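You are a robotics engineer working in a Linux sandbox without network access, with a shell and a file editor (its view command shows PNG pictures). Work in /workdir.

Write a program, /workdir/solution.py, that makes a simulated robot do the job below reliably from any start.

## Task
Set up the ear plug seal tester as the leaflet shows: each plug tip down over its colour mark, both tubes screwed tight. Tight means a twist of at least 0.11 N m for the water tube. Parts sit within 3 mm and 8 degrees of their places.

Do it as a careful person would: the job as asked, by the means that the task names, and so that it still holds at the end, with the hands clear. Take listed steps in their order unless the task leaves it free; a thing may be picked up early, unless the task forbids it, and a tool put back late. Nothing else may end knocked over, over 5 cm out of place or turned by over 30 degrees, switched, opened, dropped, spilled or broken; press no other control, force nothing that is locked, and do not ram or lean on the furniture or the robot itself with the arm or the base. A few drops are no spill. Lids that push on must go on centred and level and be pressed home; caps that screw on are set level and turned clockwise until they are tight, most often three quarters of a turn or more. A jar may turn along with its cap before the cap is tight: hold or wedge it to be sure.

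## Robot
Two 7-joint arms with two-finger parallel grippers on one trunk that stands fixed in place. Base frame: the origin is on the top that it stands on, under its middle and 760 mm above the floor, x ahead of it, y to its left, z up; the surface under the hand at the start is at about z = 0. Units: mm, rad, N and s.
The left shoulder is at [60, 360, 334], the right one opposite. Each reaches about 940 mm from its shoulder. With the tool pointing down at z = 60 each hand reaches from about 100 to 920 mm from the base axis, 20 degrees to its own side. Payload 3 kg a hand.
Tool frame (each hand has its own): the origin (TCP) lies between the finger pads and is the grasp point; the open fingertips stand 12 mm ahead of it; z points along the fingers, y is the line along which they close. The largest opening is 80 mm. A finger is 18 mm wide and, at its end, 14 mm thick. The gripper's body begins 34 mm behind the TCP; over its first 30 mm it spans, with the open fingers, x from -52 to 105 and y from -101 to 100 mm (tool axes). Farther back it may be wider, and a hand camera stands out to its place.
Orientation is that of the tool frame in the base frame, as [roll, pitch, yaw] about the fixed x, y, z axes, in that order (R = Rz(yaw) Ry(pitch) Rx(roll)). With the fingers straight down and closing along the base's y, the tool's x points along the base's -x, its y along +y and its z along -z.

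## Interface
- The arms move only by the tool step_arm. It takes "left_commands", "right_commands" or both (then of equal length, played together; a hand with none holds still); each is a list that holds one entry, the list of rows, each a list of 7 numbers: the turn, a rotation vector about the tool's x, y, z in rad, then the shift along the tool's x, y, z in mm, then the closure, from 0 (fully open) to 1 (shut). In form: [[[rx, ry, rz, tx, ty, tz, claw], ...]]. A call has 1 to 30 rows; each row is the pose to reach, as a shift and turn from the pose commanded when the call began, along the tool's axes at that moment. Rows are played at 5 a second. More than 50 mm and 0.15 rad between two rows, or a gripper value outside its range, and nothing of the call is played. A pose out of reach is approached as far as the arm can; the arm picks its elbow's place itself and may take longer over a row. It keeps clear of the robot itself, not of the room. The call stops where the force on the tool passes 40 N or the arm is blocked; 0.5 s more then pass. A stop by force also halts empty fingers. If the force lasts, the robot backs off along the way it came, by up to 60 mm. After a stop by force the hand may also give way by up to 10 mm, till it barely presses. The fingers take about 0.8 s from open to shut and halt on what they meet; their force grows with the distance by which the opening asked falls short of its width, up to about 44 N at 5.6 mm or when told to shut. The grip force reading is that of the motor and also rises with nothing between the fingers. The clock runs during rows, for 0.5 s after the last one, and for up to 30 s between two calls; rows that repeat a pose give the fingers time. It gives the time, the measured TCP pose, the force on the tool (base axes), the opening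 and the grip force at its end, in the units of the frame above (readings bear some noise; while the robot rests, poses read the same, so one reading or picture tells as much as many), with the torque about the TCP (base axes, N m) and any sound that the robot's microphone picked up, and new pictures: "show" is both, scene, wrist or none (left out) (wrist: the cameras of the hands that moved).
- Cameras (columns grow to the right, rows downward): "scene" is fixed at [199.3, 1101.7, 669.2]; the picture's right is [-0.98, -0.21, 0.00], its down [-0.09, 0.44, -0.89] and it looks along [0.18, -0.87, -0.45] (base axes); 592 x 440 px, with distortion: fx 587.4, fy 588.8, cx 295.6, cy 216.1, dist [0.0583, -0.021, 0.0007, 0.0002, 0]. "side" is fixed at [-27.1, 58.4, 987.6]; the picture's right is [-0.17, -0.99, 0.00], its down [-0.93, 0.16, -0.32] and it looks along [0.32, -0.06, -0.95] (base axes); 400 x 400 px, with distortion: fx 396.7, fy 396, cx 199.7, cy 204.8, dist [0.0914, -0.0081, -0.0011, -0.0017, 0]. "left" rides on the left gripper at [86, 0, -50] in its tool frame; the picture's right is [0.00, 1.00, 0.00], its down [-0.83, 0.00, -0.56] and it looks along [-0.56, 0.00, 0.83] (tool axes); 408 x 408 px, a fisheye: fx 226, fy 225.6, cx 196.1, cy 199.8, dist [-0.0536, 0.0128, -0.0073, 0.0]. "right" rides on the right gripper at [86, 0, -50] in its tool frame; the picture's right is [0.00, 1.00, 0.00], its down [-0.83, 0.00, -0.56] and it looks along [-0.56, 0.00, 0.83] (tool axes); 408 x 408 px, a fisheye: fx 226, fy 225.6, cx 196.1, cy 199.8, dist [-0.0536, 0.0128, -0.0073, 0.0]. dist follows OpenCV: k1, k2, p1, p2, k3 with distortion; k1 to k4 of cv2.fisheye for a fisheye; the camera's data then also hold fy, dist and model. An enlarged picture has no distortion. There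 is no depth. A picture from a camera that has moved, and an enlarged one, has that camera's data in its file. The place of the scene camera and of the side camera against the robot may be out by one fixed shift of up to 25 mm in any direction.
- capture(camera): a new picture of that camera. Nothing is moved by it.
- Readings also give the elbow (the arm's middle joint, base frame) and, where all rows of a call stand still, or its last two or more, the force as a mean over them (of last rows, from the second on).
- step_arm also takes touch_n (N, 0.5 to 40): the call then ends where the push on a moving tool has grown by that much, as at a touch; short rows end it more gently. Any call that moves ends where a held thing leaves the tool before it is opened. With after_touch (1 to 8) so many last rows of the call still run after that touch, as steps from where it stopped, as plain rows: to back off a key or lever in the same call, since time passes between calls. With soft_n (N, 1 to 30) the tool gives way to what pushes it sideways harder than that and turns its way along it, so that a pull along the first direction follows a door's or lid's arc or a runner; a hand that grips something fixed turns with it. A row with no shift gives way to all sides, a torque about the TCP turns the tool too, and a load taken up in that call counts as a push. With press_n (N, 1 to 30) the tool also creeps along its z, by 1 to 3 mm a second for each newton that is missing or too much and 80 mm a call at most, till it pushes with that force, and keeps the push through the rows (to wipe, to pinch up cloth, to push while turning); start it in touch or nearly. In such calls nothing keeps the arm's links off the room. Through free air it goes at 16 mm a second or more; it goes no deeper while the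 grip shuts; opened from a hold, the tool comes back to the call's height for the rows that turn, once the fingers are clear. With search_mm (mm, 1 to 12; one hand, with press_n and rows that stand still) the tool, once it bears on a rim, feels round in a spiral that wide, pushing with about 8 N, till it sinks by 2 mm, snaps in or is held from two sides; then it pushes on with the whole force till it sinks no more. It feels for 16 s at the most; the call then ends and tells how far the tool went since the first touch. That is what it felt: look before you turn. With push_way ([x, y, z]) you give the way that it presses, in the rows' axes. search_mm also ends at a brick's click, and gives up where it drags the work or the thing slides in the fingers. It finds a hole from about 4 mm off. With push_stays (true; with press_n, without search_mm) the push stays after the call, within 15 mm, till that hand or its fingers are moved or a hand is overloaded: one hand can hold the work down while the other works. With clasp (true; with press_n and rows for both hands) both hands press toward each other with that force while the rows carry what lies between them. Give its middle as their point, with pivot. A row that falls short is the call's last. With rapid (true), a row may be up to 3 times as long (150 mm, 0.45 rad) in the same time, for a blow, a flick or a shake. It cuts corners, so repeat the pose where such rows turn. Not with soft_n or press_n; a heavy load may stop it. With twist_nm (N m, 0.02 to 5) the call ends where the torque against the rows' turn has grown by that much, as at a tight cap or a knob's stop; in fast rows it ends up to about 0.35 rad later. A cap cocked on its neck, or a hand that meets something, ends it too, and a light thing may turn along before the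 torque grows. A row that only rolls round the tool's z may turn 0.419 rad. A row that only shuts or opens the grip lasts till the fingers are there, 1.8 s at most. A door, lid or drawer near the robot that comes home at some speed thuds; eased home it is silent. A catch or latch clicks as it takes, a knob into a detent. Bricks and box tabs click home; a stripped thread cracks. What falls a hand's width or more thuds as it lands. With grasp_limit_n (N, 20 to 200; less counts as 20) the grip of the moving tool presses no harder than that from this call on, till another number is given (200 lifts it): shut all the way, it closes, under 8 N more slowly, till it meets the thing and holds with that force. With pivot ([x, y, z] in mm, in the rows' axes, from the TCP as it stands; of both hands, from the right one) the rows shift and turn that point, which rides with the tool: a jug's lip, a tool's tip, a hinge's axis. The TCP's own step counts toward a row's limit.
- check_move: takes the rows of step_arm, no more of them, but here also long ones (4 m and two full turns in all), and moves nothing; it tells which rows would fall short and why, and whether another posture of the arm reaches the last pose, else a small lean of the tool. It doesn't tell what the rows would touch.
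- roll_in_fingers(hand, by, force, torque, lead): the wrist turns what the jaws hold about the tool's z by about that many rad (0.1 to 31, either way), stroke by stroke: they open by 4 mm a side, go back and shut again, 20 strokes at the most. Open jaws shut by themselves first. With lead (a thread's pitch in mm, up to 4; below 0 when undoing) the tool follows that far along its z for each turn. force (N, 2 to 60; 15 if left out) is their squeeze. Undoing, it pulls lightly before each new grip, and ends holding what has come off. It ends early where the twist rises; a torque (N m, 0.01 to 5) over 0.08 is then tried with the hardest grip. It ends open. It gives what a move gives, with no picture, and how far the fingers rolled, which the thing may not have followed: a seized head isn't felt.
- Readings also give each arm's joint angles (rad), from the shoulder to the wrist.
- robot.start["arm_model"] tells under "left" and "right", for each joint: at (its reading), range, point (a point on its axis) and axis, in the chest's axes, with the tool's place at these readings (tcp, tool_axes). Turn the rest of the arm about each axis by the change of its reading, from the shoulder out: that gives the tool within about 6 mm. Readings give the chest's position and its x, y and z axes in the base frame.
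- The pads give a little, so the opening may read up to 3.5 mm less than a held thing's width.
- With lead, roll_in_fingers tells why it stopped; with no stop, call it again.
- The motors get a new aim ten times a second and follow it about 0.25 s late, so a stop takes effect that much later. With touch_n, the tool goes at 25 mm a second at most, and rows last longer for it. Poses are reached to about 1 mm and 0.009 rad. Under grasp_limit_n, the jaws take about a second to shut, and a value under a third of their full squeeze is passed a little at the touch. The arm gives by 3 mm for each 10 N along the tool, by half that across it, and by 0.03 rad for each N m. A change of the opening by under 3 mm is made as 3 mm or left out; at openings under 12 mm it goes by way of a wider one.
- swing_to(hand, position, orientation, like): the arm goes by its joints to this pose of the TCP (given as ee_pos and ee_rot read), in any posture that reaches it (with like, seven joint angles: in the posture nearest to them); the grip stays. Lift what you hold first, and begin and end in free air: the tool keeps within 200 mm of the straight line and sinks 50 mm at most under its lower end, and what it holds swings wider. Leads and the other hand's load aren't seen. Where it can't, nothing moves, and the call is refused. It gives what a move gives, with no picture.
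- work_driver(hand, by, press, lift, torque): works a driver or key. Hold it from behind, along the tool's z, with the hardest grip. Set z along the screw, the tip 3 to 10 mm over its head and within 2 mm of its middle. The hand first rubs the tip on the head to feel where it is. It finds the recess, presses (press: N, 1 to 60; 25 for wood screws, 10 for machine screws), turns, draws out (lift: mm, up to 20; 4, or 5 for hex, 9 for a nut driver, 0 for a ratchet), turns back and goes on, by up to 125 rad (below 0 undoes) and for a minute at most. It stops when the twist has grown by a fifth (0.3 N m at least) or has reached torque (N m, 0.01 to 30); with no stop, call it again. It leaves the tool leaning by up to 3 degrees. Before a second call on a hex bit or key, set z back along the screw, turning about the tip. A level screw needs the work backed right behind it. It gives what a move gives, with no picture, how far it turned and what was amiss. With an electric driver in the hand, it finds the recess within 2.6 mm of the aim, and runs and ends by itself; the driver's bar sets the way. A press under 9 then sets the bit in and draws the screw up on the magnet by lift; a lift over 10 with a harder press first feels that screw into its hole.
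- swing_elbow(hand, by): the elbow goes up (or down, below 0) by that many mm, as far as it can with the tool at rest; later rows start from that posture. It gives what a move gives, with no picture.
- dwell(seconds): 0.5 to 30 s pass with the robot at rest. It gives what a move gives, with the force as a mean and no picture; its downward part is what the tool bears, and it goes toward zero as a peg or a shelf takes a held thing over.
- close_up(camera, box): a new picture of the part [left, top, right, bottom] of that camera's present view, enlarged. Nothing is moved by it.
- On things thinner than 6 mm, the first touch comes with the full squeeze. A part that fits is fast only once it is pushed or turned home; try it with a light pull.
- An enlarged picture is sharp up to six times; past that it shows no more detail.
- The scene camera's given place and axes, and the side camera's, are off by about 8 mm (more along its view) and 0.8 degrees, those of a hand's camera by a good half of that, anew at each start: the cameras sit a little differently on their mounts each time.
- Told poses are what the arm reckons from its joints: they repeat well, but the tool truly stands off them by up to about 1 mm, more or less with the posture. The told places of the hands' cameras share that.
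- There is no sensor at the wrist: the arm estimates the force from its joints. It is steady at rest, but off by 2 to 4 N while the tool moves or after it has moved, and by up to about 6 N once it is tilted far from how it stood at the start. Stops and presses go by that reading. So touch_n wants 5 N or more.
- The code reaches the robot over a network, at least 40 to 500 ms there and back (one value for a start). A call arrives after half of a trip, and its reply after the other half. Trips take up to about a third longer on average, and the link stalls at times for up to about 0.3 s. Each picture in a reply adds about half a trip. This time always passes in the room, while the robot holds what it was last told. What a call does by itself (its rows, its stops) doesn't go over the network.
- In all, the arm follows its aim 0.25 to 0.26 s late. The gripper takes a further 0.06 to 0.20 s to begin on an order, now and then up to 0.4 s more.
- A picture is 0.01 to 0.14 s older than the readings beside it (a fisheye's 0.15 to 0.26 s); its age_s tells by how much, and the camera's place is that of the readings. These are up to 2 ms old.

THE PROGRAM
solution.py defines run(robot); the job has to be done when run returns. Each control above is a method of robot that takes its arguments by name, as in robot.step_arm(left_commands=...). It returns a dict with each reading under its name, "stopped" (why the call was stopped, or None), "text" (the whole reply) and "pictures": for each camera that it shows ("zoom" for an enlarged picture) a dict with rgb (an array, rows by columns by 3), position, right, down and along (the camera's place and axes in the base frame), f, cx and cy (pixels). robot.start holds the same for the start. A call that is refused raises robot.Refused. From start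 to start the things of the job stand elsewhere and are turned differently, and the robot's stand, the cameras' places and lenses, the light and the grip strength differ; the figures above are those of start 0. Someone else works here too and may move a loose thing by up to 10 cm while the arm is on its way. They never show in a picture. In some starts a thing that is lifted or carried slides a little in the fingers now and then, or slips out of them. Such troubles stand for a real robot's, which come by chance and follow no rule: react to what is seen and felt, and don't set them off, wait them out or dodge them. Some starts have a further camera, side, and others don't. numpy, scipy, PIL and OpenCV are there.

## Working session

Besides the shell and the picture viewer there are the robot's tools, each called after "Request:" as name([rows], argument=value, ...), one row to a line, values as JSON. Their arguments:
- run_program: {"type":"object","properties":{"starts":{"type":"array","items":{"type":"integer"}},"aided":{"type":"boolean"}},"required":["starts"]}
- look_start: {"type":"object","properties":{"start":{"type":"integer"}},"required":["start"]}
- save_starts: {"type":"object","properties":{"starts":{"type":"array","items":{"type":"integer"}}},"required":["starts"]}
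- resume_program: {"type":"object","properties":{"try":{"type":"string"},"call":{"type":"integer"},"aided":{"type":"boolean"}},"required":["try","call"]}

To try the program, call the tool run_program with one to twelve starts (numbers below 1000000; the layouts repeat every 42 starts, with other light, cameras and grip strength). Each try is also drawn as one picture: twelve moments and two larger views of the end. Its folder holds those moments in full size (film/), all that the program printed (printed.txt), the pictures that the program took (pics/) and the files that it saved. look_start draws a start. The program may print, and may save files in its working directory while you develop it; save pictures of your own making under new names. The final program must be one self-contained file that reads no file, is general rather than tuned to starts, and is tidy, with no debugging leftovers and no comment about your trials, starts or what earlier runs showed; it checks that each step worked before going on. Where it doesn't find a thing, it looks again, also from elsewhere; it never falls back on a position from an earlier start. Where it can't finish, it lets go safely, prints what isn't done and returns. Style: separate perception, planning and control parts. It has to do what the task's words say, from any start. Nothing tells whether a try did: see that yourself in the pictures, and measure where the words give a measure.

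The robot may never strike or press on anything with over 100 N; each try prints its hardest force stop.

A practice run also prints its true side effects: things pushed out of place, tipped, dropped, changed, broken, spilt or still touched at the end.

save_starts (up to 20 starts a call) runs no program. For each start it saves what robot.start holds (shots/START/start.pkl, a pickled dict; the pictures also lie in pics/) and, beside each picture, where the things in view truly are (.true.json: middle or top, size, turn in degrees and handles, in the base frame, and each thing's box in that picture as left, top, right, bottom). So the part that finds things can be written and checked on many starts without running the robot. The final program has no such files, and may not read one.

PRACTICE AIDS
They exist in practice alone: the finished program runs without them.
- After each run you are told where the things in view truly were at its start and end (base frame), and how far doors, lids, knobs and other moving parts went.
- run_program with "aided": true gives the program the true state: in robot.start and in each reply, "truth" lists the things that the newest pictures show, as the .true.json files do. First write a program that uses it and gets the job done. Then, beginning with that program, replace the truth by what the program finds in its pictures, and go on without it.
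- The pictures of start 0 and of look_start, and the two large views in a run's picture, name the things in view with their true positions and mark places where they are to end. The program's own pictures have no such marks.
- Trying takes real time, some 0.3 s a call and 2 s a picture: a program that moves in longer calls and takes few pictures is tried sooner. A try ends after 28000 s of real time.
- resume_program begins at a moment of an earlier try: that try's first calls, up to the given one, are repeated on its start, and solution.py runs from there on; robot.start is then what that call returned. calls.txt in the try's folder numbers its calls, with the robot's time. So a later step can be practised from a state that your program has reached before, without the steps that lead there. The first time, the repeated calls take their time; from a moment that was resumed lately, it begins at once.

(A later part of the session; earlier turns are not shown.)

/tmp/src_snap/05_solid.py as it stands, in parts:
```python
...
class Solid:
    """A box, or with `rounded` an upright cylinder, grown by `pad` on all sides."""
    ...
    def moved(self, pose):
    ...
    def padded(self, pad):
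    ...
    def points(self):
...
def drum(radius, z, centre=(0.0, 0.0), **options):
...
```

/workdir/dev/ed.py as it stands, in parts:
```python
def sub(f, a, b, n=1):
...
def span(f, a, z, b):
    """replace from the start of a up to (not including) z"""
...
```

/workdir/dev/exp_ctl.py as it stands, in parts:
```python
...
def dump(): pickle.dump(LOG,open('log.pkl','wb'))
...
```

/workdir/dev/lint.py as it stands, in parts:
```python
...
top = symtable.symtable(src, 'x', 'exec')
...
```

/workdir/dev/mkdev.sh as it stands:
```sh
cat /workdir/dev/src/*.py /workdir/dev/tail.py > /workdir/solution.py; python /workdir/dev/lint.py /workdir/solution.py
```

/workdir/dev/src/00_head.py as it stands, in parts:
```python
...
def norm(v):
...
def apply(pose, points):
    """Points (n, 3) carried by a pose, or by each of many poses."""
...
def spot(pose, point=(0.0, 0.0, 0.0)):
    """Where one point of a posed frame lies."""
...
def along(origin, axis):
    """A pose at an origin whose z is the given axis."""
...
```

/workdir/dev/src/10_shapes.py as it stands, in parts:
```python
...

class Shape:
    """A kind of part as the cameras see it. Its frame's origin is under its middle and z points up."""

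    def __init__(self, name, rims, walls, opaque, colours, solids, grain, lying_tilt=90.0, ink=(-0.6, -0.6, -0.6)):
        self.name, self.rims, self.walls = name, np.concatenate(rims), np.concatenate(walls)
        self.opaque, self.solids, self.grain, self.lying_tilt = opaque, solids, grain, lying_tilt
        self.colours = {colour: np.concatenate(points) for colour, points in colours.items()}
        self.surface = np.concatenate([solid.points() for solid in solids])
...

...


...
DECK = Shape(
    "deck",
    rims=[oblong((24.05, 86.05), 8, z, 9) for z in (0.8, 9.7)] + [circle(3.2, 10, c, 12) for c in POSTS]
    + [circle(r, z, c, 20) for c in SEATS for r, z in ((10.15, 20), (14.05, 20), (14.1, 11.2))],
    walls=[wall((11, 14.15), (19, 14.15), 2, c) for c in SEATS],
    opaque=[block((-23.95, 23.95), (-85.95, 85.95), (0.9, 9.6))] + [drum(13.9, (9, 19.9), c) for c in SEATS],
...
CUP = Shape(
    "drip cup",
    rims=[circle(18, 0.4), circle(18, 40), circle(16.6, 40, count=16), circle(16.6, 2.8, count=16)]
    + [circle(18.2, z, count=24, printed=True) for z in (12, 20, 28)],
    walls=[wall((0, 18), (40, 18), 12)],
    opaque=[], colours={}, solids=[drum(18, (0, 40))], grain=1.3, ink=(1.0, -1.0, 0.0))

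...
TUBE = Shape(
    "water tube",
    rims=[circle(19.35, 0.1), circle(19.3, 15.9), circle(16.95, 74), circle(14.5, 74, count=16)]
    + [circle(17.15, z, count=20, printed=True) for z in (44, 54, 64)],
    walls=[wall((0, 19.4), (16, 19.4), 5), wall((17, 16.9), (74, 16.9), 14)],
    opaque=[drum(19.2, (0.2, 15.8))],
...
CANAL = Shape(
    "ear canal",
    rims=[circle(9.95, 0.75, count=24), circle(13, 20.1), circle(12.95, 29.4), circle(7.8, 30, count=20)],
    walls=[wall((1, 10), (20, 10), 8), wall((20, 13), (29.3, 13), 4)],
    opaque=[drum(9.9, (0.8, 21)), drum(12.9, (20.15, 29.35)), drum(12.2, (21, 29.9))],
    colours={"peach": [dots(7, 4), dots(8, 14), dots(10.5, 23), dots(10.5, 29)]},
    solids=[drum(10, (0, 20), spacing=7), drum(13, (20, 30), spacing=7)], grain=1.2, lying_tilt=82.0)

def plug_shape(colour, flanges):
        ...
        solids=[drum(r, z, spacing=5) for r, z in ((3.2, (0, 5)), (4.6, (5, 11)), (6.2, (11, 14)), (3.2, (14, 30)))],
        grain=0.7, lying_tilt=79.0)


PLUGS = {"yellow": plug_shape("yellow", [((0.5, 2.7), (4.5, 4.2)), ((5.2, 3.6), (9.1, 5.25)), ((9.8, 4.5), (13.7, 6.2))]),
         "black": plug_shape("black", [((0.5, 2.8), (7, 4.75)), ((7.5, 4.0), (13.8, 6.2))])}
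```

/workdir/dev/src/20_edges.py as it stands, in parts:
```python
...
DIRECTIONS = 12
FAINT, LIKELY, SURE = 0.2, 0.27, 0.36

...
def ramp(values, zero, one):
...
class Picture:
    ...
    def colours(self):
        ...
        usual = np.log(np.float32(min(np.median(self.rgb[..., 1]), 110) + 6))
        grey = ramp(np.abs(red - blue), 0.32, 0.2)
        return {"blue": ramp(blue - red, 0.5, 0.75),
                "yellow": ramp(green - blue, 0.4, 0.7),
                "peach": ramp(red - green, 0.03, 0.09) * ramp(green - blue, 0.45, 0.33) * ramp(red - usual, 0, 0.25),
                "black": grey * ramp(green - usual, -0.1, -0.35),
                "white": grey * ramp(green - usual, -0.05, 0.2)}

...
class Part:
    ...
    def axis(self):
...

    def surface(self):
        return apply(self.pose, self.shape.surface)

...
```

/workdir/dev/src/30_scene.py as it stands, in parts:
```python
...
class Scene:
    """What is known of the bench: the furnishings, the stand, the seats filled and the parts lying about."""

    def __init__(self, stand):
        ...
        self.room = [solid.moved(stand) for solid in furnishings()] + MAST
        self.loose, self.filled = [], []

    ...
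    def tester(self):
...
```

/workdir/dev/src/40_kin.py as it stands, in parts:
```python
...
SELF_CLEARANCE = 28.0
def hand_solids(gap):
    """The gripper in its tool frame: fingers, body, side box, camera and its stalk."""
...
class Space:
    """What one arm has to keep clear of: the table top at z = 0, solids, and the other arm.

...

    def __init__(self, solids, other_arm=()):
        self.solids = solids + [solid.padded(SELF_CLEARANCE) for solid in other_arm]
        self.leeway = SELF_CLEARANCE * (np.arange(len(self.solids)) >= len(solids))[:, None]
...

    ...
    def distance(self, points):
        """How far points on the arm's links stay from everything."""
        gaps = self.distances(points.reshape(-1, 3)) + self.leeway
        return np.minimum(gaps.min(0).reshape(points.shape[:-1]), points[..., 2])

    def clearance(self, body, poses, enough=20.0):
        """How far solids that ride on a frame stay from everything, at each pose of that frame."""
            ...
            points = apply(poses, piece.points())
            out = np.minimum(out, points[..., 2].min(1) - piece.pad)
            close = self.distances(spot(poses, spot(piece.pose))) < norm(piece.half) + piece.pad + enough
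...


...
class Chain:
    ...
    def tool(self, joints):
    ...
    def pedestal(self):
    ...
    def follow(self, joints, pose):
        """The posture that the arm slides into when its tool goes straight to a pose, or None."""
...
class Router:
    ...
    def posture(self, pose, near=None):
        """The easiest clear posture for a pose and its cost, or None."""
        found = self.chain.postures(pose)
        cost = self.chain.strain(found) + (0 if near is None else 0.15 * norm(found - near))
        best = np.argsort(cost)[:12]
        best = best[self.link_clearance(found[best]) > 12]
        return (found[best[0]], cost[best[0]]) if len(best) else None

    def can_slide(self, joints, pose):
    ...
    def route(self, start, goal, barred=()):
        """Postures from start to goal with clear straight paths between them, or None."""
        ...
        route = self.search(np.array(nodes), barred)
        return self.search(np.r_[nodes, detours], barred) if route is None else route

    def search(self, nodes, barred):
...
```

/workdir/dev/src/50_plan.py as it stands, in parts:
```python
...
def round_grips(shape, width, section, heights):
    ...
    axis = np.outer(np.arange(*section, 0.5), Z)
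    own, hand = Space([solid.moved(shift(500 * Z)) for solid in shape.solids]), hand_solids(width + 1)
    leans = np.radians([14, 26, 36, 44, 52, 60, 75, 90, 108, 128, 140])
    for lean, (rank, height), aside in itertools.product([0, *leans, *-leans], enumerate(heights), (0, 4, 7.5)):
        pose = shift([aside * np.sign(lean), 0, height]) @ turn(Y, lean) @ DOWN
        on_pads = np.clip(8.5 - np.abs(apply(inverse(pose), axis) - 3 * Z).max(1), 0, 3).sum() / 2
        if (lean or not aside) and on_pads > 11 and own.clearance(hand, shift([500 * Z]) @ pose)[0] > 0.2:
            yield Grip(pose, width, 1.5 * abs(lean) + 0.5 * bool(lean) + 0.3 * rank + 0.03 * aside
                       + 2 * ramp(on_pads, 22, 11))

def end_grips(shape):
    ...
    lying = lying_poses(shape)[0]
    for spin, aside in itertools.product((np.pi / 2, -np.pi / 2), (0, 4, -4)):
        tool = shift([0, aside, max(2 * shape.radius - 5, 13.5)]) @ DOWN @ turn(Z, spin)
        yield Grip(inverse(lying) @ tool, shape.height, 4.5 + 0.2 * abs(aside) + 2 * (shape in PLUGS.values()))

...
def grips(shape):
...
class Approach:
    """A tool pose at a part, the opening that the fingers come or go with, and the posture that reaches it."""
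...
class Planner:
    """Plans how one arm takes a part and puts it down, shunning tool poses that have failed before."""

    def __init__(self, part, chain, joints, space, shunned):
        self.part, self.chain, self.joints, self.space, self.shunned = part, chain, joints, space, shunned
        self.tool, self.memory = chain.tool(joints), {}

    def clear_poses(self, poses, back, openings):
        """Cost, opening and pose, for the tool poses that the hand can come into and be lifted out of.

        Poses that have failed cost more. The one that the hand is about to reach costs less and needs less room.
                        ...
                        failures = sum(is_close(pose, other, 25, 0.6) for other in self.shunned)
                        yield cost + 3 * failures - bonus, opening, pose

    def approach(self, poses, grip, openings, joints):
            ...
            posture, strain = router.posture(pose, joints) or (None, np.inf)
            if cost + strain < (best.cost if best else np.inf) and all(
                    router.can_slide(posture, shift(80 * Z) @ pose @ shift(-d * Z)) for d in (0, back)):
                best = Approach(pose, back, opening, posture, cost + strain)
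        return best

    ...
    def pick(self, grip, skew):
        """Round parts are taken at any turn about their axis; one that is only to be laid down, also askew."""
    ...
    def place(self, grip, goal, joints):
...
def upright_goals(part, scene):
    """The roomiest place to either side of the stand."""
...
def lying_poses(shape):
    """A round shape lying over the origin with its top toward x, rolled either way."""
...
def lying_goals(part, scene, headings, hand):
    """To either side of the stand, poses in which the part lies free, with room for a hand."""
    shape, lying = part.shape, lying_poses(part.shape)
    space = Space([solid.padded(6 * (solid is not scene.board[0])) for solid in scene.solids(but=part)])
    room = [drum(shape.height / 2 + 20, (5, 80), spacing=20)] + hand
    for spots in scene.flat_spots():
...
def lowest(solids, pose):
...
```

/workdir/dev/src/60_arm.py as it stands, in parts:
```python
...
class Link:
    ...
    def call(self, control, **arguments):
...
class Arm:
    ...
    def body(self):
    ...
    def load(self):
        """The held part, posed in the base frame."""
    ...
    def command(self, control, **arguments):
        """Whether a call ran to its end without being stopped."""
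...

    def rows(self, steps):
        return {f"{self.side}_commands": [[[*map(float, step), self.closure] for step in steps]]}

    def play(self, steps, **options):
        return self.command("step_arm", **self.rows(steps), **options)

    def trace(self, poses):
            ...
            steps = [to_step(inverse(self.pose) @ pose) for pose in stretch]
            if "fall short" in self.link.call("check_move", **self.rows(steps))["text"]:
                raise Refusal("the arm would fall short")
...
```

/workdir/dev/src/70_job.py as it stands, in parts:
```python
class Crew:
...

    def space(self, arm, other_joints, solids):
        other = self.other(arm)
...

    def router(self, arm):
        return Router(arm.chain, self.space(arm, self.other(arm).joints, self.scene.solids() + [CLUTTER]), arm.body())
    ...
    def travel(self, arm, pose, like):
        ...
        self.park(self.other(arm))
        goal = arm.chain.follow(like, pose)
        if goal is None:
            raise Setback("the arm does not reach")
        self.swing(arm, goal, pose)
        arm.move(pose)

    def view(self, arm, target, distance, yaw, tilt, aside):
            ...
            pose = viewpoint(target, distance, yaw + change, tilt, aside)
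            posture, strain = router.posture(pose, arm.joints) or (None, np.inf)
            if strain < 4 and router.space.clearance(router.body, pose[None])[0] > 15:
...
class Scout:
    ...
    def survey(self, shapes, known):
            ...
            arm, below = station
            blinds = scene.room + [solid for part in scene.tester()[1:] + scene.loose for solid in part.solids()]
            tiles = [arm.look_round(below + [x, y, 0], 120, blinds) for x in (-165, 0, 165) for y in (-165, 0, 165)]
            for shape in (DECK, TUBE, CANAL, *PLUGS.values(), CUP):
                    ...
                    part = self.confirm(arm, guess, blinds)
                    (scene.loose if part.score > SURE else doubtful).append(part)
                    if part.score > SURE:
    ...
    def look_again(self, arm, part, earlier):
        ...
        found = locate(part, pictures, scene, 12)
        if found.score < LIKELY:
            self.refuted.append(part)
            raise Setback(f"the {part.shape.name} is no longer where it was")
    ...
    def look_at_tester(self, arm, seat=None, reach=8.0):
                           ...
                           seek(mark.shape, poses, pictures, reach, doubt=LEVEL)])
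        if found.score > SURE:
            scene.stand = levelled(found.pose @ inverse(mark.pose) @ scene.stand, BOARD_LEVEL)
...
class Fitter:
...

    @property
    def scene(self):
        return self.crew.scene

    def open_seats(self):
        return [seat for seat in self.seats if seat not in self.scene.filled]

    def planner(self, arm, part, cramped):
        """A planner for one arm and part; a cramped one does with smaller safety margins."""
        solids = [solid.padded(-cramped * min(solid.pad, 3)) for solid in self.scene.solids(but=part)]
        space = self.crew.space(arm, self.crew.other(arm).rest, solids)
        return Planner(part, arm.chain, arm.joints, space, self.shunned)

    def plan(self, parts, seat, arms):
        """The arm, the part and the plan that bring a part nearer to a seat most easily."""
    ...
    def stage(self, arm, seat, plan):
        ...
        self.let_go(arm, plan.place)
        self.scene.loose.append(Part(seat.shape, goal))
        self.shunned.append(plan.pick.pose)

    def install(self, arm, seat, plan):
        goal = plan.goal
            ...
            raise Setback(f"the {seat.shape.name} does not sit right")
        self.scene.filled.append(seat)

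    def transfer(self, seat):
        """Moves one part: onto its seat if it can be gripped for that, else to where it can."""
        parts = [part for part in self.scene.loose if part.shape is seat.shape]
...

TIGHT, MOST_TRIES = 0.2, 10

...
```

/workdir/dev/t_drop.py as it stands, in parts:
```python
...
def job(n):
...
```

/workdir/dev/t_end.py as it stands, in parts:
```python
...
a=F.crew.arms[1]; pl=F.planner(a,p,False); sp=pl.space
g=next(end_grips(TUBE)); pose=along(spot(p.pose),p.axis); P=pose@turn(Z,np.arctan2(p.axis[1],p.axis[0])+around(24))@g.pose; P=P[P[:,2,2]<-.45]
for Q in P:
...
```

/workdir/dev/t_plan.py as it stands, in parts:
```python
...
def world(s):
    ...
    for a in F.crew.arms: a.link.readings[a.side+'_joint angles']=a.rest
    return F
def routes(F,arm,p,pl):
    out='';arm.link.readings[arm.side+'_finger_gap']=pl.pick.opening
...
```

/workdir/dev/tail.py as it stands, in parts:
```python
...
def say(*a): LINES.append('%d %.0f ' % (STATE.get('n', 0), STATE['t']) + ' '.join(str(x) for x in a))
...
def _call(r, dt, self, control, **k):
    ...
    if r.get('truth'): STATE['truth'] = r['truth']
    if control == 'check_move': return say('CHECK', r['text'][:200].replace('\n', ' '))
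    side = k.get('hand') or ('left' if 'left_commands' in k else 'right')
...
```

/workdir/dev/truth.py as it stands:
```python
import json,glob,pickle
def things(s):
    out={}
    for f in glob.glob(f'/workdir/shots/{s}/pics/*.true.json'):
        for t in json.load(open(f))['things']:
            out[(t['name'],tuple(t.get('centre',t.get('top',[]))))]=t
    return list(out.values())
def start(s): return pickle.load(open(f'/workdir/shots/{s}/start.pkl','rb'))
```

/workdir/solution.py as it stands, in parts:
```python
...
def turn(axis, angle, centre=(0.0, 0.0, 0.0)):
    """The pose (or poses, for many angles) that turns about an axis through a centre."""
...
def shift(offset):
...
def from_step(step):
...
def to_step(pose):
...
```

```bash
cd /workdir/dev && export OMP_NUM_THREADS=1; sed -i 's/g=next(end_grips(TUBE))/g=list(end_grips(TUBE))[3]/' t_end.py; python t_end.py | tail -11; python t_plan.py 7 14 2 3; python - <<'E'
from t_drop import *
for n in (15,16,19,22,76,82,90,104,109,118,129,152,153): print(job(n))
E
```

```text
[ 0.01  0.   -1.  ] [ 529.92 -102.     33.91] [-4.2  -5.73 -5.25 -5.17] 5 [541. 135. 133.]
[ 0.    0.26 -0.97] [ 529.93 -106.06   33.38] [-5.11 -2.44 -4.03 -2.95] 5 [541. 135. 133.]
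[ 0.01  0.5  -0.87] [ 529.9  -109.84   31.82] [-0.2  -0.2   0.67 19.66] 5 [604. 135.  72.]
[ 0.01  0.71 -0.71] [ 529.84 -113.08   29.33] [-5.89 18.56 19.08 20.  ] 4 [ 655.  -136.    20.5]
[ 0.02  0.87 -0.5 ] [ 529.74 -115.57   26.08] [-35.77 -10.77  20.   -15.74] 4 [ 655.  -136.    20.5]
None
0 [False]
2 [False, False]
8 [False, False, False, False]
11 [False, False, False, False]
17 [False, False, False, False]
7 water tube [ 530. -102.   18.] t92 rL16.0 lU5.1 rF0.6 15s
14 yellow plug [ 184. -290.    7.] NONE 14s
2 ear canal [131. -89.  12.] t84 lL12.4 lL11.4 rU5.5 rF1.9 12s
2 water tube [  77. -245.   18.] NONE 17s
3 ear canal [ 176. -294.   12.] t84 lL22.0 lU5.6 lF1.7 17s
done
15 water tube [-136. -252.    9.] h124 12.9 NOWAY1 NOWAY2
16 ear canal [  66. -110.   12.] h-172 NONE
19 yellow plug [ 162. -265.   -2.] h79 18.1
22 yellow plug [   3. -357.   -2.] h175 NONE
76 yellow plug [  41. -239.    7.] h-160 21.5
82 yellow plug [ 36. -58.  20.] h158 NONE
90 yellow plug [-15. -90.  20.] h120 NONE
104 yellow plug [-31. -94.  20.] h91 21.1
109 ear canal [ -31. -110.   12.] h-19 17.3
118 ear canal [ 13. -90.  25.] h-167 NONE
129 ear canal [-136. -305.    3.] h105 NONE
152 yellow plug [-112.   87.   -2.] h104 23.4
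153 yellow plug [ -19. -170.    7.] h-96 22.6
```

```bash
cd /workdir/dev && export OMP_NUM_THREADS=1; cat src/*.py > ../solution.py; cat >> ../solution.py <<'E'

def run(robot):
    import pickle,re
    S=robot.start; rng=np.random.default_rng(0)
    pose=from_step([*Rotation.from_euler("xyz", S["left_ee_rot"]).as_rotvec(), *S["left_ee_pos"]])
    def chk(P,c):
        t=robot.check_move(left_commands=[[[*map(float,to_step(inverse(pose)@p)),c] for p in P]])['text']
        m=re.search(r'short: rows? (\d+)',t); return (int(m.group(1)) if m else None),t
    out=[]; up=shift([70,0,30])@pose
    for n in range(260):
        az=rng.uniform(0.2,1.9); z=rng.uniform(12,45); lean=rng.choice([0,.26,.5,.65,.8,.95]); la=az+rng.uniform(-1.2,0.5); yaw=rng.uniform(-1.6,1.6); c=float(rng.choice([0,.4,.8]))
        R=turn(np.cross(Z,heading(la)),lean)@turn(Z,yaw+np.pi)@DOWN
        end=np.array([60,-360,z])+60*heading(az); d=heading(az); far=150
        pre=[up,shift([290,-190,130])@R,shift([260,-160,z])@R]
        s=np.linspace(far,0,26); r,t=chk(pre+[shift(end+k*d)@R for k in s],c)
        if r is None or r<5: out.append((None,c,t)); continue
        s=np.r_[far,np.linspace(s[r-5],s[r-4],7)]; r2,t2=chk(pre+[shift(end+k*d)@R for k in s],c)
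        if r2 and r2>3: out.append((shift(end+s[r2-4]*d)@R,c,t2))
    pickle.dump((out,S['left_finger_gap'],S['right_joint angles']),open('probe.pkl','wb')); print(sum(o[0] is not None for o in out))
E
```

```text
(no output)
```

Request:
resume_program(try="019_start98", call=308)

```text
start 98: the program ran to its end; ended at 759 s after 494 calls; force stops 0; side effects: none; picture: runs/021_start98/film.png
truly, at the start (base frame, mm): tester deck middle [381.0, 230.0, 27.0], turned -90.0 degrees; drip cup middle [227.0, 276.0, 29.0], turned -113.0 degrees; model ear canal middle [422.0, -72.0, 24.0], turned -162.0 degrees; test ear plug middle [327.0, -344.0, 24.0], turned 117.0 degrees; drip cup middle [242.0, 340.0, 29.0], turned -94.0 degrees; model ear canal middle [281.0, -311.0, 24.0], turned -140.0 degrees; test ear plug middle [184.0, -290.0, 6.0], turned -106.0 degrees; water tube middle [395.0, 28.0, 46.0], turned -133.0 degrees; water tube middle [526.0, -246.0, 18.0], turned 91.0 degrees; tester leaflet middle [560.0, 135.0, 133.0], turned -90.0 degrees; ear plug case lid middle [653.0, -137.0, 28.0], turned to 26.0 degrees (shut 0.0, open 170.0); usb plug middle [540.0, -426.0, 47.0], turned -154.0 degrees; laptop power plug middle [463.0, -468.0, 78.0], turned -154.0 degrees; ear plug case middle [656.0, -136.0, 8.0], turned -73.0 degrees; right key middle [552.0, -481.0, 58.0], slid to -0.0 (shut 0.0, open 1.0); three-flange ear plug middle [709.0, -181.0, 6.0], turned 68.0 degrees
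truly, at the end (base frame, mm): tester deck middle [297.0, 0.0, 77.0], turned -90.0 degrees; drip cup middle [297.0, 35.0, 38.0], turned 67.0 degrees; model ear canal middle [296.0, 34.0, 82.0], turned -102.0 degrees; test ear plug middle [296.0, 34.0, 95.0], turned 176.0 degrees; drip cup middle [297.0, -34.0, 38.0], turned 132.0 degrees; model ear canal middle [296.0, -34.0, 82.0], turned -141.0 degrees; test ear plug middle [184.0, -290.0, 6.0], turned -106.0 degrees; water tube middle [395.0, 28.0, 46.0], turned -133.0 degrees; water tube middle [526.0, -246.0, 18.0], turned 91.0 degrees; camera swivel arm middle [306.0, -585.0, 383.0], turned to -0.0 degrees (shut -90.0, open 90.0); camera head middle [303.0, -595.0, 386.0], turned to -0.0 degrees (shut -45.0, open 45.0); right mouse button middle [448.0, -404.0, 25.0], slid to -0.0 (shut 0.0, open 1.0); mouse wheel middle [455.0, -416.0, 24.0], turned to -0.0 degrees (shut 0.0, open 360.0); pocket camera middle [300.0, -601.0, 334.0], turned -112.0 degrees; tester stand middle [294.0, 0.0, 47.0], turned -90.0 degrees; left mouse button middle [466.0, -426.0, 25.0], slid to -0.0 (shut 0.0, open 1.0)
truly, parts that move: ear plug case lid turns from 0 (shut) to 170 (open) degrees: 26 at the start, 26 to 26 on the way, 26 at the end; right key slides from 0 (shut) to 1 (open) mm: -0 at the start, -0 to -0 on the way, -0 at the end; camera swivel arm turns from -90 (shut) to 90 (open) degrees: -0 at the start, -0 to -0 on the way, -0 at the end; camera head turns from -45 (shut) to 45 (open) degrees: -0 at the start, -0 to -0 on the way, -0 at the end; right mouse button slides from 0 (shut) to 1 (open) mm: -0 at the start, -0 to -0 on the way, -0 at the end; mouse wheel turns from 0 (shut) to 360 (open) degrees: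 -0 at the start, -0 to -0 on the way, -0 at the end; left mouse button slides from 0 (shut) to 1 (open) mm: -0 at the start, -0 to -0 on the way, -0 at the end
223
```

```bash
cd /workdir/dev && export OMP_NUM_THREADS=1; cat > pr1.py <<'E'
from t_plan import *
import re
out,gap,oj=pickle.load(open('../runs/021_start98/probe.pkl','rb'))
print(collections.Counter(re.search(r'\(row \d+: ([^;]*)',t).group(1) if '(row' in t else t[:30] for P,c,t in out))
F=world(14); ped=F.crew.arms[1].chain.pedestal(); ped=[s.padded(-s.pad) for s in ped]
O=[(P,c) for P,c,t in out if P is not None and 'meet' in re.search(r'\(row \d+: ([^;]*)',t).group(1)]
R=collections.defaultdict(list)
for P,c in O:
    H=hand_solids(80*(1-c))+[Solid(shift(-d*Z),[0,0,0],pad=52) for d in (187,242,297)]
    D=np.array([[min(so.distance(apply(P,h.points())).min()-h.pad,h.distance(apply(inverse(P),so.points())).min()) for so in ped] for h in H]); i,j=np.unravel_index(D.argmin(),D.shape)
    R[(int(i%2 if i<4 else i),int(j))].append(round(D.min()))
for k in sorted(R): print(k,sorted(R[k]))
print(spot(inverse(F.crew.arms[0].chain.tool_at),F.crew.arms[0].chain.points[6]))
E
python pr1.py
```

```text
Counter({"the arm would meet the robot's body": 237, 'joint 2, 5 at its end (1 is at the shoulder)': 4, 'the arm is stretched': 4, 'the arm would meet the other arm': 3, 'joint 5 at its end (1 is at the shoulder)': 1})
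(0, 0) [4, 7, 11, 13, 14, 17, 17, 20, 21, 21, 23, 23, 23, 23, 23, 25, 25, 25, 25, 26, 27, 27, 27, 29, 29, 29, 31, 31, 31, 33]
(0, 1) [18, 19, 20, 21, 22, 27, 28, 30]
(0, 4) [-2, -2, 0, 1, 2, 3, 7, 7, 9, 10, 11, 11, 12, 16, 18, 19, 20, 21, 21, 22, 24, 25, 25, 27, 28]
(0, 5) [4, 7, 14, 15, 23, 25, 28, 31]
(4, 0) [18, 19, 20, 26, 27]
(4, 1) [20, 22, 24, 24, 25, 25, 25, 26, 26, 27, 27, 27, 28, 28, 29, 32]
(4, 2) [24, 24, 25, 25, 25, 25, 26, 26, 26, 26, 26, 26, 26, 27, 27, 27, 27, 27, 27, 27, 28, 28, 28, 28, 28, 28, 28, 29, 29, 29, 29, 30, 30, 31, 31]
(4, 3) [28, 29, 29, 31, 31, 31]
(4, 5) [-1, 0, 0, 1, 2, 4, 5, 6, 7, 7, 8, 10, 10, 12, 12, 13, 13, 14, 16, 16, 17, 17, 17, 19, 19, 21, 22, 22, 22, 22, 23, 23, 23, 24, 24, 24, 25, 26, 31, 31, 31, 32]
(5, 0) [28]
(5, 1) [24, 24, 25, 26, 26, 26, 27, 27, 27, 27, 28, 29, 29, 29, 30]
(5, 2) [27, 28, 28, 29, 31, 33]
(5, 5) [9, 10, 10, 12, 13, 13, 15, 19, 20, 21, 22, 23, 23, 25, 27, 28, 29]
(6, 2) [34, 34]
(6, 5) [13, 13, 16, 16, 17, 19, 28]
[  -0.03    0.03 -100.  ]
```

```bash
cd /workdir/dev && export OMP_NUM_THREADS=1; python - <<'E'
import pickle,re,collections
out,gap,oj=pickle.load(open('../runs/021_start98/probe.pkl','rb'))
print(collections.Counter(re.sub(r'[-\d.]+','#',t.split(' rad;',1)[-1])[:150] for P,c,t in out))
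from ed import *
sub('50','''    for lean, (rank, height), aside in itertools.product([0, *leans, *-leans], enumerate(heights), (0, 4, 7.5)):''','''    for lean, (rank, height), aside in itertools.product([0, *leans, *-leans], enumerate(heights), (0, 4, 7.5, 10.5)):''')
sub('50','''on_pads > 11 and own.clearance''','''on_pads > least and own.clearance''')
sub('50','''    leans = np.radians([14, 26, 36, 44, 52, 60, 75, 90, 108, 128, 140])
''','''    leans, least = np.radians([14, 26, 36, 44, 52, 60, 75, 90, 108, 128, 140]), 4 if shape in PLUGS.values() else 8
''')
sub('50','''                       + 2 * ramp(on_pads, 22, 11))''','''                       + 2 * ramp(on_pads, 22, 11) + 7 * (on_pads < 11 or aside > 8))''')
E
python - <<'E'
from t_drop import *
import t_plan
print({s.name:len(grips(s)) for s in (CUP,TUBE,CANAL,PLUGS['black'])}); print(t_plan.job(14))
for n in (16,22,82,90,118,129): t=time.time(); print(job(n),round(time.time()-t))
E
```

```text
Counter({' no clear posture reaches the last pose from here; it does with the tool turned by [#, #, #] rad about the base axes)': 193, ' no clear posture reaches the last pose from here)': 56})
{'drip cup': 339, 'water tube': 311, 'ear canal': 422, 'black plug': 243}
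['14 yellow plug [ 184. -290.    7.] t79 lL28.1 rU7.3 lF1.5 11s']
16 ear canal [  66. -110.   12.] h-172 22.8 18
22 yellow plug [   3. -357.   -2.] h175 NONE 16
82 yellow plug [ 36. -58.  20.] h158 NONE 33
90 yellow plug [-15. -90.  20.] h120 NONE 38
118 ear canal [ 13. -90.  25.] h-167 NONE 63
129 ear canal [-136. -305.    3.] h105 NONE 27
```

```bash
cd /workdir/dev && export OMP_NUM_THREADS=1; python - <<'E'
from ed import *
# colours and thresholds
sub('20','''                "peach": ramp(red - green, 0.03, 0.09) * ramp(green - blue, 0.45, 0.33) * ramp(red - usual, 0, 0.25),
''','''                "peach": ramp(red - green, 0.03, 0.09) * ramp(green - blue, 0.45, 0.33) * lit,
''')
sub('20','''        grey = ramp(np.abs(red - blue), 0.32, 0.2)
''','''        grey, lit = ramp(np.abs(red - blue), 0.32, 0.2), np.maximum(ramp(red - usual, 0, 0.25), 0.3)
''')
sub('20','FAINT, LIKELY, SURE = 0.2, 0.27, 0.36','FAINT = 0.2')
sub('10','grain, lying_tilt=90.0, ink=(-0.6, -0.6, -0.6)):','grain, sure=0.36, lying_tilt=90.0, ink=DARK):')
sub('10','''        self.opaque, self.solids, self.grain, self.lying_tilt = opaque, solids, grain, lying_tilt
''','''        self.opaque, self.solids, self.grain, self.sure, self.lying_tilt = opaque, solids, grain, sure, lying_tilt
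''')
sub('10','''class Shape:
    """A kind of part as the cameras see it. Its frame's origin is under its middle and z points up."""
''','''DARK, RED = (-0.6, -0.6, -0.6), (1.0, -1.0, 0.0)


class Shape:
    """A kind of part as the cameras see it. Its frame's origin is under its middle and z points up.

    `grain` is the step of a search for it, and `sure` the rating from which a picture is taken to show it.
    """
''')
sub('10','ink=(1.0, -1.0, 0.0))','ink=RED)')
sub('10','grain=1.2, lying_tilt=82.0','grain=1.2, sure=0.45, lying_tilt=83.0')
sub('10','grain=0.7, lying_tilt=79.0','grain=0.7, sure=0.44, lying_tilt=79.0')
sub('50','part.score > SURE','part.is_sure')
sub('20','''    def surface(self):
        return apply(self.pose, self.shape.surface)''','''    @property
    def is_sure(self):
        return self.score > self.shape.sure

    def surface(self):
        return apply(self.pose, self.shape.surface)''')
sub('70','part.score > SURE','part.is_sure',3)
sub('70','found.score > SURE','found.is_sure',2)
sub('70','''        if found.score < LIKELY:
            self.refuted''','''        if found.score < 0.77 * part.shape.sure:
            self.refuted''')
sub('70','if found.score < LIKELY:','if found.score < FAINT:')
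sub('70','''            blinds = scene.room + [solid for part in scene.tester()[1:] + scene.loose for solid in part.solids()]
''','''            blinds = [solid for part in scene.tester()[1:] + scene.loose for solid in part.solids()]
            blinds += scene.room + self.crew.pedestals
''')
# grips and goals
sub('50','(np.pi / 2, -np.pi / 2), (0, 4, -4)):','(np.pi / 2, -np.pi / 2), (0, 4, -4, 7, -7)):')
sub('50','4.5 + 0.2 * abs(aside) + 2','4.5 + 0.1 * aside ** 2 + 2')
sub('50','''    """To either side of the stand, poses in which the part lies free, with room for a hand."""''','''    """To either side of the stand, poses in which the part lies free at a new place, with room for a hand."""''')
sub('50','''(solid is not scene.board[0])) for solid in scene.solids(but=part)])
    room''','''(solid is not scene.board[0])) for solid in scene.solids()])
    room''')
sub('70','''        self.shunned.append(plan.pick.pose)
''','')
sub('70','''        self.scene.filled.append(seat)

    def transfer''','''        self.scene.filled.append(seat)
        self.shunned = []

    def transfer''')
sub('50','yield cost + 3 * failures - bonus','yield cost + 2 * failures ** 2 - bonus')
# oracle
sub('50','''    """Plans how one arm takes a part and puts it down, shunning tool poses that have failed before."""

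    def __init__(self, part, chain, joints, space, shunned):
        self.part, self.chain, self.joints, self.space, self.shunned = part, chain, joints, space, shunned
        self.tool, self.memory = chain.tool(joints), {}
''','''    """Plans how one arm takes a part and puts it down, shunning tool poses that have failed before.

    `admits` has the last word on whether the arm can get to a tool pose.
    """

    def __init__(self, part, chain, joints, space, shunned, admits):
        self.part, self.chain, self.joints, self.space, self.shunned = part, chain, joints, space, shunned
        self.admits, self.tool, self.memory = admits, chain.tool(joints), {}
''')
sub('50','''            if cost + strain < (best.cost if best else np.inf) and all(
                    router.can_slide(posture, shift(80 * Z) @ pose @ shift(-d * Z)) for d in (0, back)):
                best = Approach(pose, back, opening, posture, cost + strain)
''','''            if cost + strain < (best.cost if best else np.inf):
                lifted = (shift(80 * Z) @ pose @ shift(-d * Z) for d in (0, back))
                if all(router.can_slide(posture, top) for top in lifted) and self.admits(pose, opening):
                    best = Approach(pose, back, opening, posture, cost + strain)
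''')
span('70','    def space(self, arm','    def router','''    def space(self, arm, other_joints, solids, cramped=False):
        """What an arm keeps clear of; a cramped space does with smaller safety margins."""
        other = self.other(arm)
        hand = [solid.moved(other.chain.tool(other_joints)) for solid in other.body()]
        solids = [solid.padded(-cramped * min(solid.pad, 3)) for solid in solids]
        solids += [solid.padded(SELF_CLEARANCE - cramped * (8 if solid.rounded else 26)) for solid in self.pedestals]
        return Space(solids, other.chain.solids(other_joints) + hand)

    def admits(self, arm, pose, opening):
        """Close to its pedestals, the robot itself is asked whether it lets a hand take a pose."""
        gap = Space(self.pedestals, floor=-np.inf).clearance(hand_solids(opening), pose[None], 40.0)[0]
        return gap > SELF_CLEARANCE + 5 or arm.can_reach(pose, opening)

''')
sub('40','''    def __init__(self, solids, other_arm=()):
        self.solids =''','''    def __init__(self, solids, other_arm=(), floor=0.0):
        self.floor = floor
        self.solids =''')
sub('40','points[..., 2].min(1) - piece.pad)','points[..., 2].min(1) - piece.pad - self.floor)')
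sub('40','What one arm has to keep clear of: the table top at z = 0, solids, and the other arm.','What one arm has to keep clear of: solids, the other arm, and a floor, which is the table top.')
sub('40','points[..., 2])\n','points[..., 2] - self.floor)\n')
sub('50','own, hand = Space([solid.moved(shift(500 * Z)) for solid in shape.solids]), hand','own, hand = Space(shape.solids, floor=-np.inf), hand')
sub('50','own.clearance(hand, shift([500 * Z]) @ pose)','own.clearance(hand, pose[None])')
span('70','    def planner(self','    def plan(self','''    def planner(self, arm, part, cramped):
        space = self.crew.space(arm, self.crew.other(arm).rest, self.scene.solids(but=part), cramped)
        return Planner(part, arm.chain, arm.joints, space, self.shunned, functools.partial(self.crew.admits, arm))

''')
sub('60','''    def rows(self, steps):
        return {f"{self.side}_commands": [[[*map(float, step), self.closure] for step in steps]]}

    def play(self, steps, **options):
        return self.command("step_arm", **self.rows(steps), **options)
''','''    def rows(self, steps, closure):
        return {f"{self.side}_commands": [[[*map(float, step), float(closure)] for step in steps]]}

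    def play(self, steps, **options):
        return self.command("step_arm", **self.rows(steps, self.closure), **options)

    def can_reach(self, pose, gap):
        """Whether the robot knows of a posture for a pose."""
        rows = self.rows([to_step(inverse(self.pose) @ pose)], 1 - gap / 80)
        return "no clear posture" not in self.link.call("check_move", **rows)["text"]
''')
sub('60','self.link.call("check_move", **self.rows(steps))','self.link.call("check_move", **self.rows(steps, self.closure))')
# swings in pieces
sub('40','''        return self.search(np.r_[nodes, detours], barred) if route is None else route
''','''        route = self.search(np.r_[nodes, detours], barred) if route is None else route
        return None if route is None else [start] + [end for leg in zip(route, route[1:]) for end in self.pieces(*leg)]

    def pieces(self, a, b):
        """The ends of the pieces of a joint path, each so nearly straight that the robot takes no way of its own."""
        track = spot(self.chain.tool(np.linspace(a, b, 15)))
        bulge = norm(track - np.linspace(track[0], track[-1], 15)).max()
        if bulge < 150 and track[[0, -1], 2].min() - track[:, 2].min() < 30:
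            return [b]
        return self.pieces(a, (a + b) / 2) + self.pieces((a + b) / 2, b)
''')
sub('70','''        goal = arm.chain.follow(like, pose)
        if goal is None:
''','''        goal = arm.chain.follow(like, pose)
        if goal is None:
            goal, _ = self.router(arm).posture(pose, like)
        if goal is None:
''')
sub('40','''        """The easiest clear posture for a pose and its cost, or None."""''','''        """The easiest clear posture for a pose, or None, and its cost."""''')
sub('40','if len(best) else None','if len(best) else (None, np.inf)')
sub('50',' or (None, np.inf)',''); sub('70',' or (None, np.inf)','')
sub('70','TIGHT, MOST_TRIES = 0.2, 10','TIGHT, MOST_TRIES = 0.2, 16')
sub('tail.py',"if control == 'check_move': return say('CHECK', r['text'][:200]","if control == 'check_move': return say('CHECK', r['text'][-170:]")
sub('t_plan.py',"    return F\n","    F.crew.admits=lambda *a:True\n    return F\n")
E
sh mkdev.sh; python t_plan.py 2 3 14 37; python - <<'E'
from t_plan import *
L=load('019*t128'); F=world(2); sc=F.scene; sc.filled=F.seats[:4]; sc.loose=[p for p in sc.loose if p.shape not in (CUP,DECK,CANAL)]
for i in (154,158,160,162):
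    p=Part(CANAL,L[i]['fits'][0][2]); sc.loose.append(p)
    for a in F.crew.arms:
        pl=F.plan([p],F.seats[4],[a])[2]; print(i,p.axis,a.side,spot(pl.goal),round(pl.cost,1))
    sc.loose.remove(p)
E
```

```text
2 water tube [  77. -245.   18.] t92 lL29.8 lU4.9 lF0.6 26s
3 ear canal [ 176. -294.   12.] t84 lL21.1 lU8.2 lF1.7 20s
14 yellow plug [ 184. -290.    7.] t79 lL28.1 rU7.3 lF1.5 13s
37 drip cup [218. 389.  18.] t90 lL26.2 lU5.3 rF0.8 16s
done
154 [0.99 0.03 0.14] left [ 451.63 -204.32   10.18] 11.6
154 [0.99 0.03 0.14] right [ 451.63 -204.32   10.18] 11.5
158 [0.99 0.01 0.1 ] left [ 451.63 -204.32   10.18] 11.8
158 [0.99 0.01 0.1 ] right [ 451.63 -204.32   10.18] 11.7
160 [ 0.99 -0.    0.14] left [ 451.63 -204.32   10.18] 11.6
160 [ 0.99 -0.    0.14] right [ 451.63 -204.32   10.18] 11.6
162 [0.99 0.01 0.11] left [ 451.63 -204.32   10.18] 11.7
162 [0.99 0.01 0.11] right [ 451.63 -204.32   10.18] 11.7
```

```bash
cd /workdir/dev && export OMP_NUM_THREADS=1; cat > t_r.py <<'E'
from t_plan import *
L=load('019*t128'); F=world(2); sc=F.scene; sc.filled=F.seats[:4]; sc.loose=[p for p in sc.loose if p.shape not in (CUP,DECK,CANAL)]
print([(p.shape.name,p.middle) for p in sc.loose],spot(sc.stand))
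p=Part(CANAL,L[160]['fits'][0][2]); sc.loose.append(p); a=F.crew.arms[0]; pl=F.planner(a,p,False); sp=pl.space
G=list(upright_goals(p,sc)); print([spot(g[0]) for g in G])
for g in grips(CANAL):
    if g.cost<5 and all(lowest(hand_solids(44),Q@g.pose)>1 for Q in (np.eye(4),lying_poses(CANAL)[0])):
        Q=along(spot(p.pose),p.axis)@turn(Z,np.arctan2(p.axis[1],p.axis[0]))@g.pose; H=hand_solids(44)
        D=np.array([[so.distance(apply(Q,h.points())).min()-h.pad for so in sp.solids] for h in H]); i,j=np.unravel_index(D.argmin(),D.shape)
        k=pl.pick(g,0)
        print(spot(g.pose),Q[:3,2],'cl %.1f'%sp.clearance(H,Q[None])[0],i,spot(sp.solids[j].pose),k and round(k.cost,1),[bool(pl.place(g,x,a.rest)) for x in G])
E
python t_r.py
```

```text
[('yellow plug', array([ 309., -255.,   24.])), ('yellow plug', array([ 242., -226.,   24.])), ('water tube', array([ 451., -140.,   37.])), ('water tube', array([  77.  , -245.  ,   18.23]))] [247.   0.   9.]
[array([237., 165.,   9.]), array([ 287., -165.,    9.])]
[-7.5  0.  29. ] [-0.72  0.   -0.7 ] cl 4.9 5 [275.    0.    4.5] None [True, True]
[-7.5  0.  25. ] [-0.72  0.   -0.7 ] cl 4.4 5 [275.    0.    4.5] None [True, True]
[-4.   0.  33.3] [-0.72  0.   -0.7 ] cl 2.1 5 [275.    0.    4.5] None [True, True]
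```

```bash
cd /workdir/dev && export OMP_NUM_THREADS=1; python - <<'E'
from ed import *
sub('40','best = np.argsort(cost)[:12]','best = np.argsort(cost)[:30]')
sub('30','self.loose, self.filled = [], []','self.loose, self.filled, self.awkward = [], [], []')
sub('30','''    """What is known of the bench: the furnishings, the stand, the seats filled and the parts lying about."""''','''    """What is known of the bench: furnishings, stand, seats filled, loose parts, and places where a grip is awkward."""''')
sub('50','''for solid in scene.solids()])
    room''','''for solid in scene.solids() + scene.awkward])
    room''')
sub('70','''        self.scene.loose.append(Part(seat.shape, goal))
''','''        self.scene.loose.append(Part(seat.shape, goal))
        if goal[2, 2] < 0.5:
            self.scene.awkward.append(drum(15, (0, 15), spot(plan.pick.pose)[:2]))
''')
E
python t_r.py | tail -3; python lg.py '019*t112' 0 9999 'twist_nm|TWISTED|tester' | tail -32 | cut -c1-150
```

```text
[-7.5  0.  29. ] [-0.72  0.   -0.7 ] cl 4.9 5 [275.    0.    4.5] None [True, True]
[-7.5  0.  25. ] [-0.72  0.   -0.7 ] cl 4.4 5 [275.    0.    4.5] None [True, True]
[-4.   0.  33.3] [-0.72  0.   -0.7 ] cl 2.1 5 [275.    0.    4.5] None [True, True]
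459 579 tester deck [296.2 0.7 76.9] t0 r0.49 | err [-0.8 0.7 -0.1] t0 #195 yaw 0.2
467 590 tester deck [296.5 0.9 76.9] t0 r0.52 | err [-0.5 0.9 -0.1] t0 #197 yaw 0.2
478 606 tester deck [296.8 0.7 76.9] t0 r0.57 | err [-0.2 0.7 -0.1] t0 #201 yaw 0.1
482 609 tester deck [296.6 0.5 76.9] t0 r0.63 | err [-0.4 0.5 -0.1] t0 #203 yaw -0.1
513 630 tester deck [297.3 2.5 76.9] t0 r0.61 | err [0.3 2.5 -0.1] t0 #227 yaw 0.1
517 633 tester deck [297.1 2.5 77.] t0 r0.65 | err [0.1 2.5 -0.] t0 #229 yaw 0.1
548 668 tester deck [296.2 0.3 76.9] t0 r0.53 | err [-0.8 0.3 -0.1] t0 #245 yaw 0.1
552 672 tester deck [296.1 0.2 76.9] t0 r0.51 | err [-0.9 0.2 -0.1] t0 #247 yaw -0.0
572 700 tester deck [296.7 1.1 76.9] t0 r0.61 | err [-0.3 1.1 -0.1] t0 #251 yaw -0.0
576 704 tester deck [296.8 1.4 76.8] t0 r0.61 | err [-0.2 1.4 -0.2] t0 #253 yaw -0.0
584 715 tester deck [297.2 1.1 76.8] t0 r0.60 | err [0.2 1.1 -0.2] t0 #255 yaw -0.0
600 738 tester deck [297.6 1. 76.9] t0 r0.61 | err [0.6 1. -0.1] t0 #259 yaw 0.0
604 742 tester deck [297.3 1.1 76.9] t0 r0.61 | err [0.3 1.1 -0.1] t0 #261 yaw 0.0
615 765 l twist_nm: 0.2 [296.9 34.7 142.4] [0.6 -0.9 2.2] [0.16 -0.12 -0.05] 33.1 q7 -3.44
621 779 l twist_nm: 0.2 [296.9 34.5 140.2] [1.1 0.8 2.2] [-0.11 -0.04 0.15] 33.5 q7 -3.44
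627 790 l twist_nm: 0.2 [297.8 34.3 139.6] [1.6 0.8 1.4] [-0.02 -0.03 0.0] 33.5 q7 -1.24 [row 14: TWIST]
628 793 l twist_nm: 0.2 [297.7 34.4 139.5] [1.5 -0.3 0.8] [-0.03 0.19 0.05] 33.5 q7 -1.54
634 803 l twist_nm: 0.2 [297.2 34.3 139.6] [0.9 -0.1 1.9] [0.19 0.21 0.0] 33.5 q7 1.15 [row 5: TWIST]
635 806 l twist_nm: 0.2 [297.3 34.2 139.5] [1.0 -0.5 2.1] [0.1 0.02 -0.12] 33.5 q7 0.85
641 818 l twist_nm: 0.2 [297.0 35.5 138.2] [0.8 2.7 0.8] [-0.12 0.13 -0.1] 33.1 q7 -1.95 [row 16: TWIST]
642 820 l twist_nm: 0.2 [297.4 35.2 138.3] [1.2 0.8 1.5] [-0.01 0.41 -0.06] 33.1 q7 -2.09 [row 8: TWIST]
644 824 TWISTED left 0.63
647 826 tester deck [293.9 2.8 76.9] t0 r0.56 | err [-0.1 0.8 -0.1] t0 #263 yaw -5.8
663 850 tester deck [293.9 1.9 76.9] t0 r0.57 | err [-0.1 -0.1 -0.1] t0 #267 yaw -5.8
667 853 tester deck [293.9 2.4 76.9] t0 r0.56 | err [-0.1 0.4 -0.1] t0 #269 yaw -5.7
678 876 l twist_nm: 0.2 [290.2 -31.8 142.7] [1.5 -0.5 2.4] [0.16 0.2 -0.09] 33.1 q7 -3.43
684 889 l twist_nm: 0.2 [290.6 -31.7 140.6] [-1.8 0.9 1.5] [-0.04 -0.05 -0.05] 32.8 q7 -3.41
690 904 l twist_nm: 0.2 [290.2 -31.6 139.2] [0.9 -0.1 0.9] [0.08 0.12 -0.02] 33.1 q7 -3.41
696 914 l twist_nm: 0.2 [290.6 -31.9 139.1] [0.6 -1.8 3.4] [0.18 -0.17 0.11] 32.8 q7 -0.96 [row 13: TWIST]
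697 918 l twist_nm: 0.2 [290.1 -31.9 139.1] [0.6 0.7 2.2] [-0.11 0.03 -0.02] 33.1 q7 -1.21 [row 12: TWIST]
699 922 TWISTED left 0.58
702 924 tester deck [294.5 1.2 76.9] t0 r0.50 | err [-0.5 0.2 -0.1] t0 #271 yaw -7.6
```

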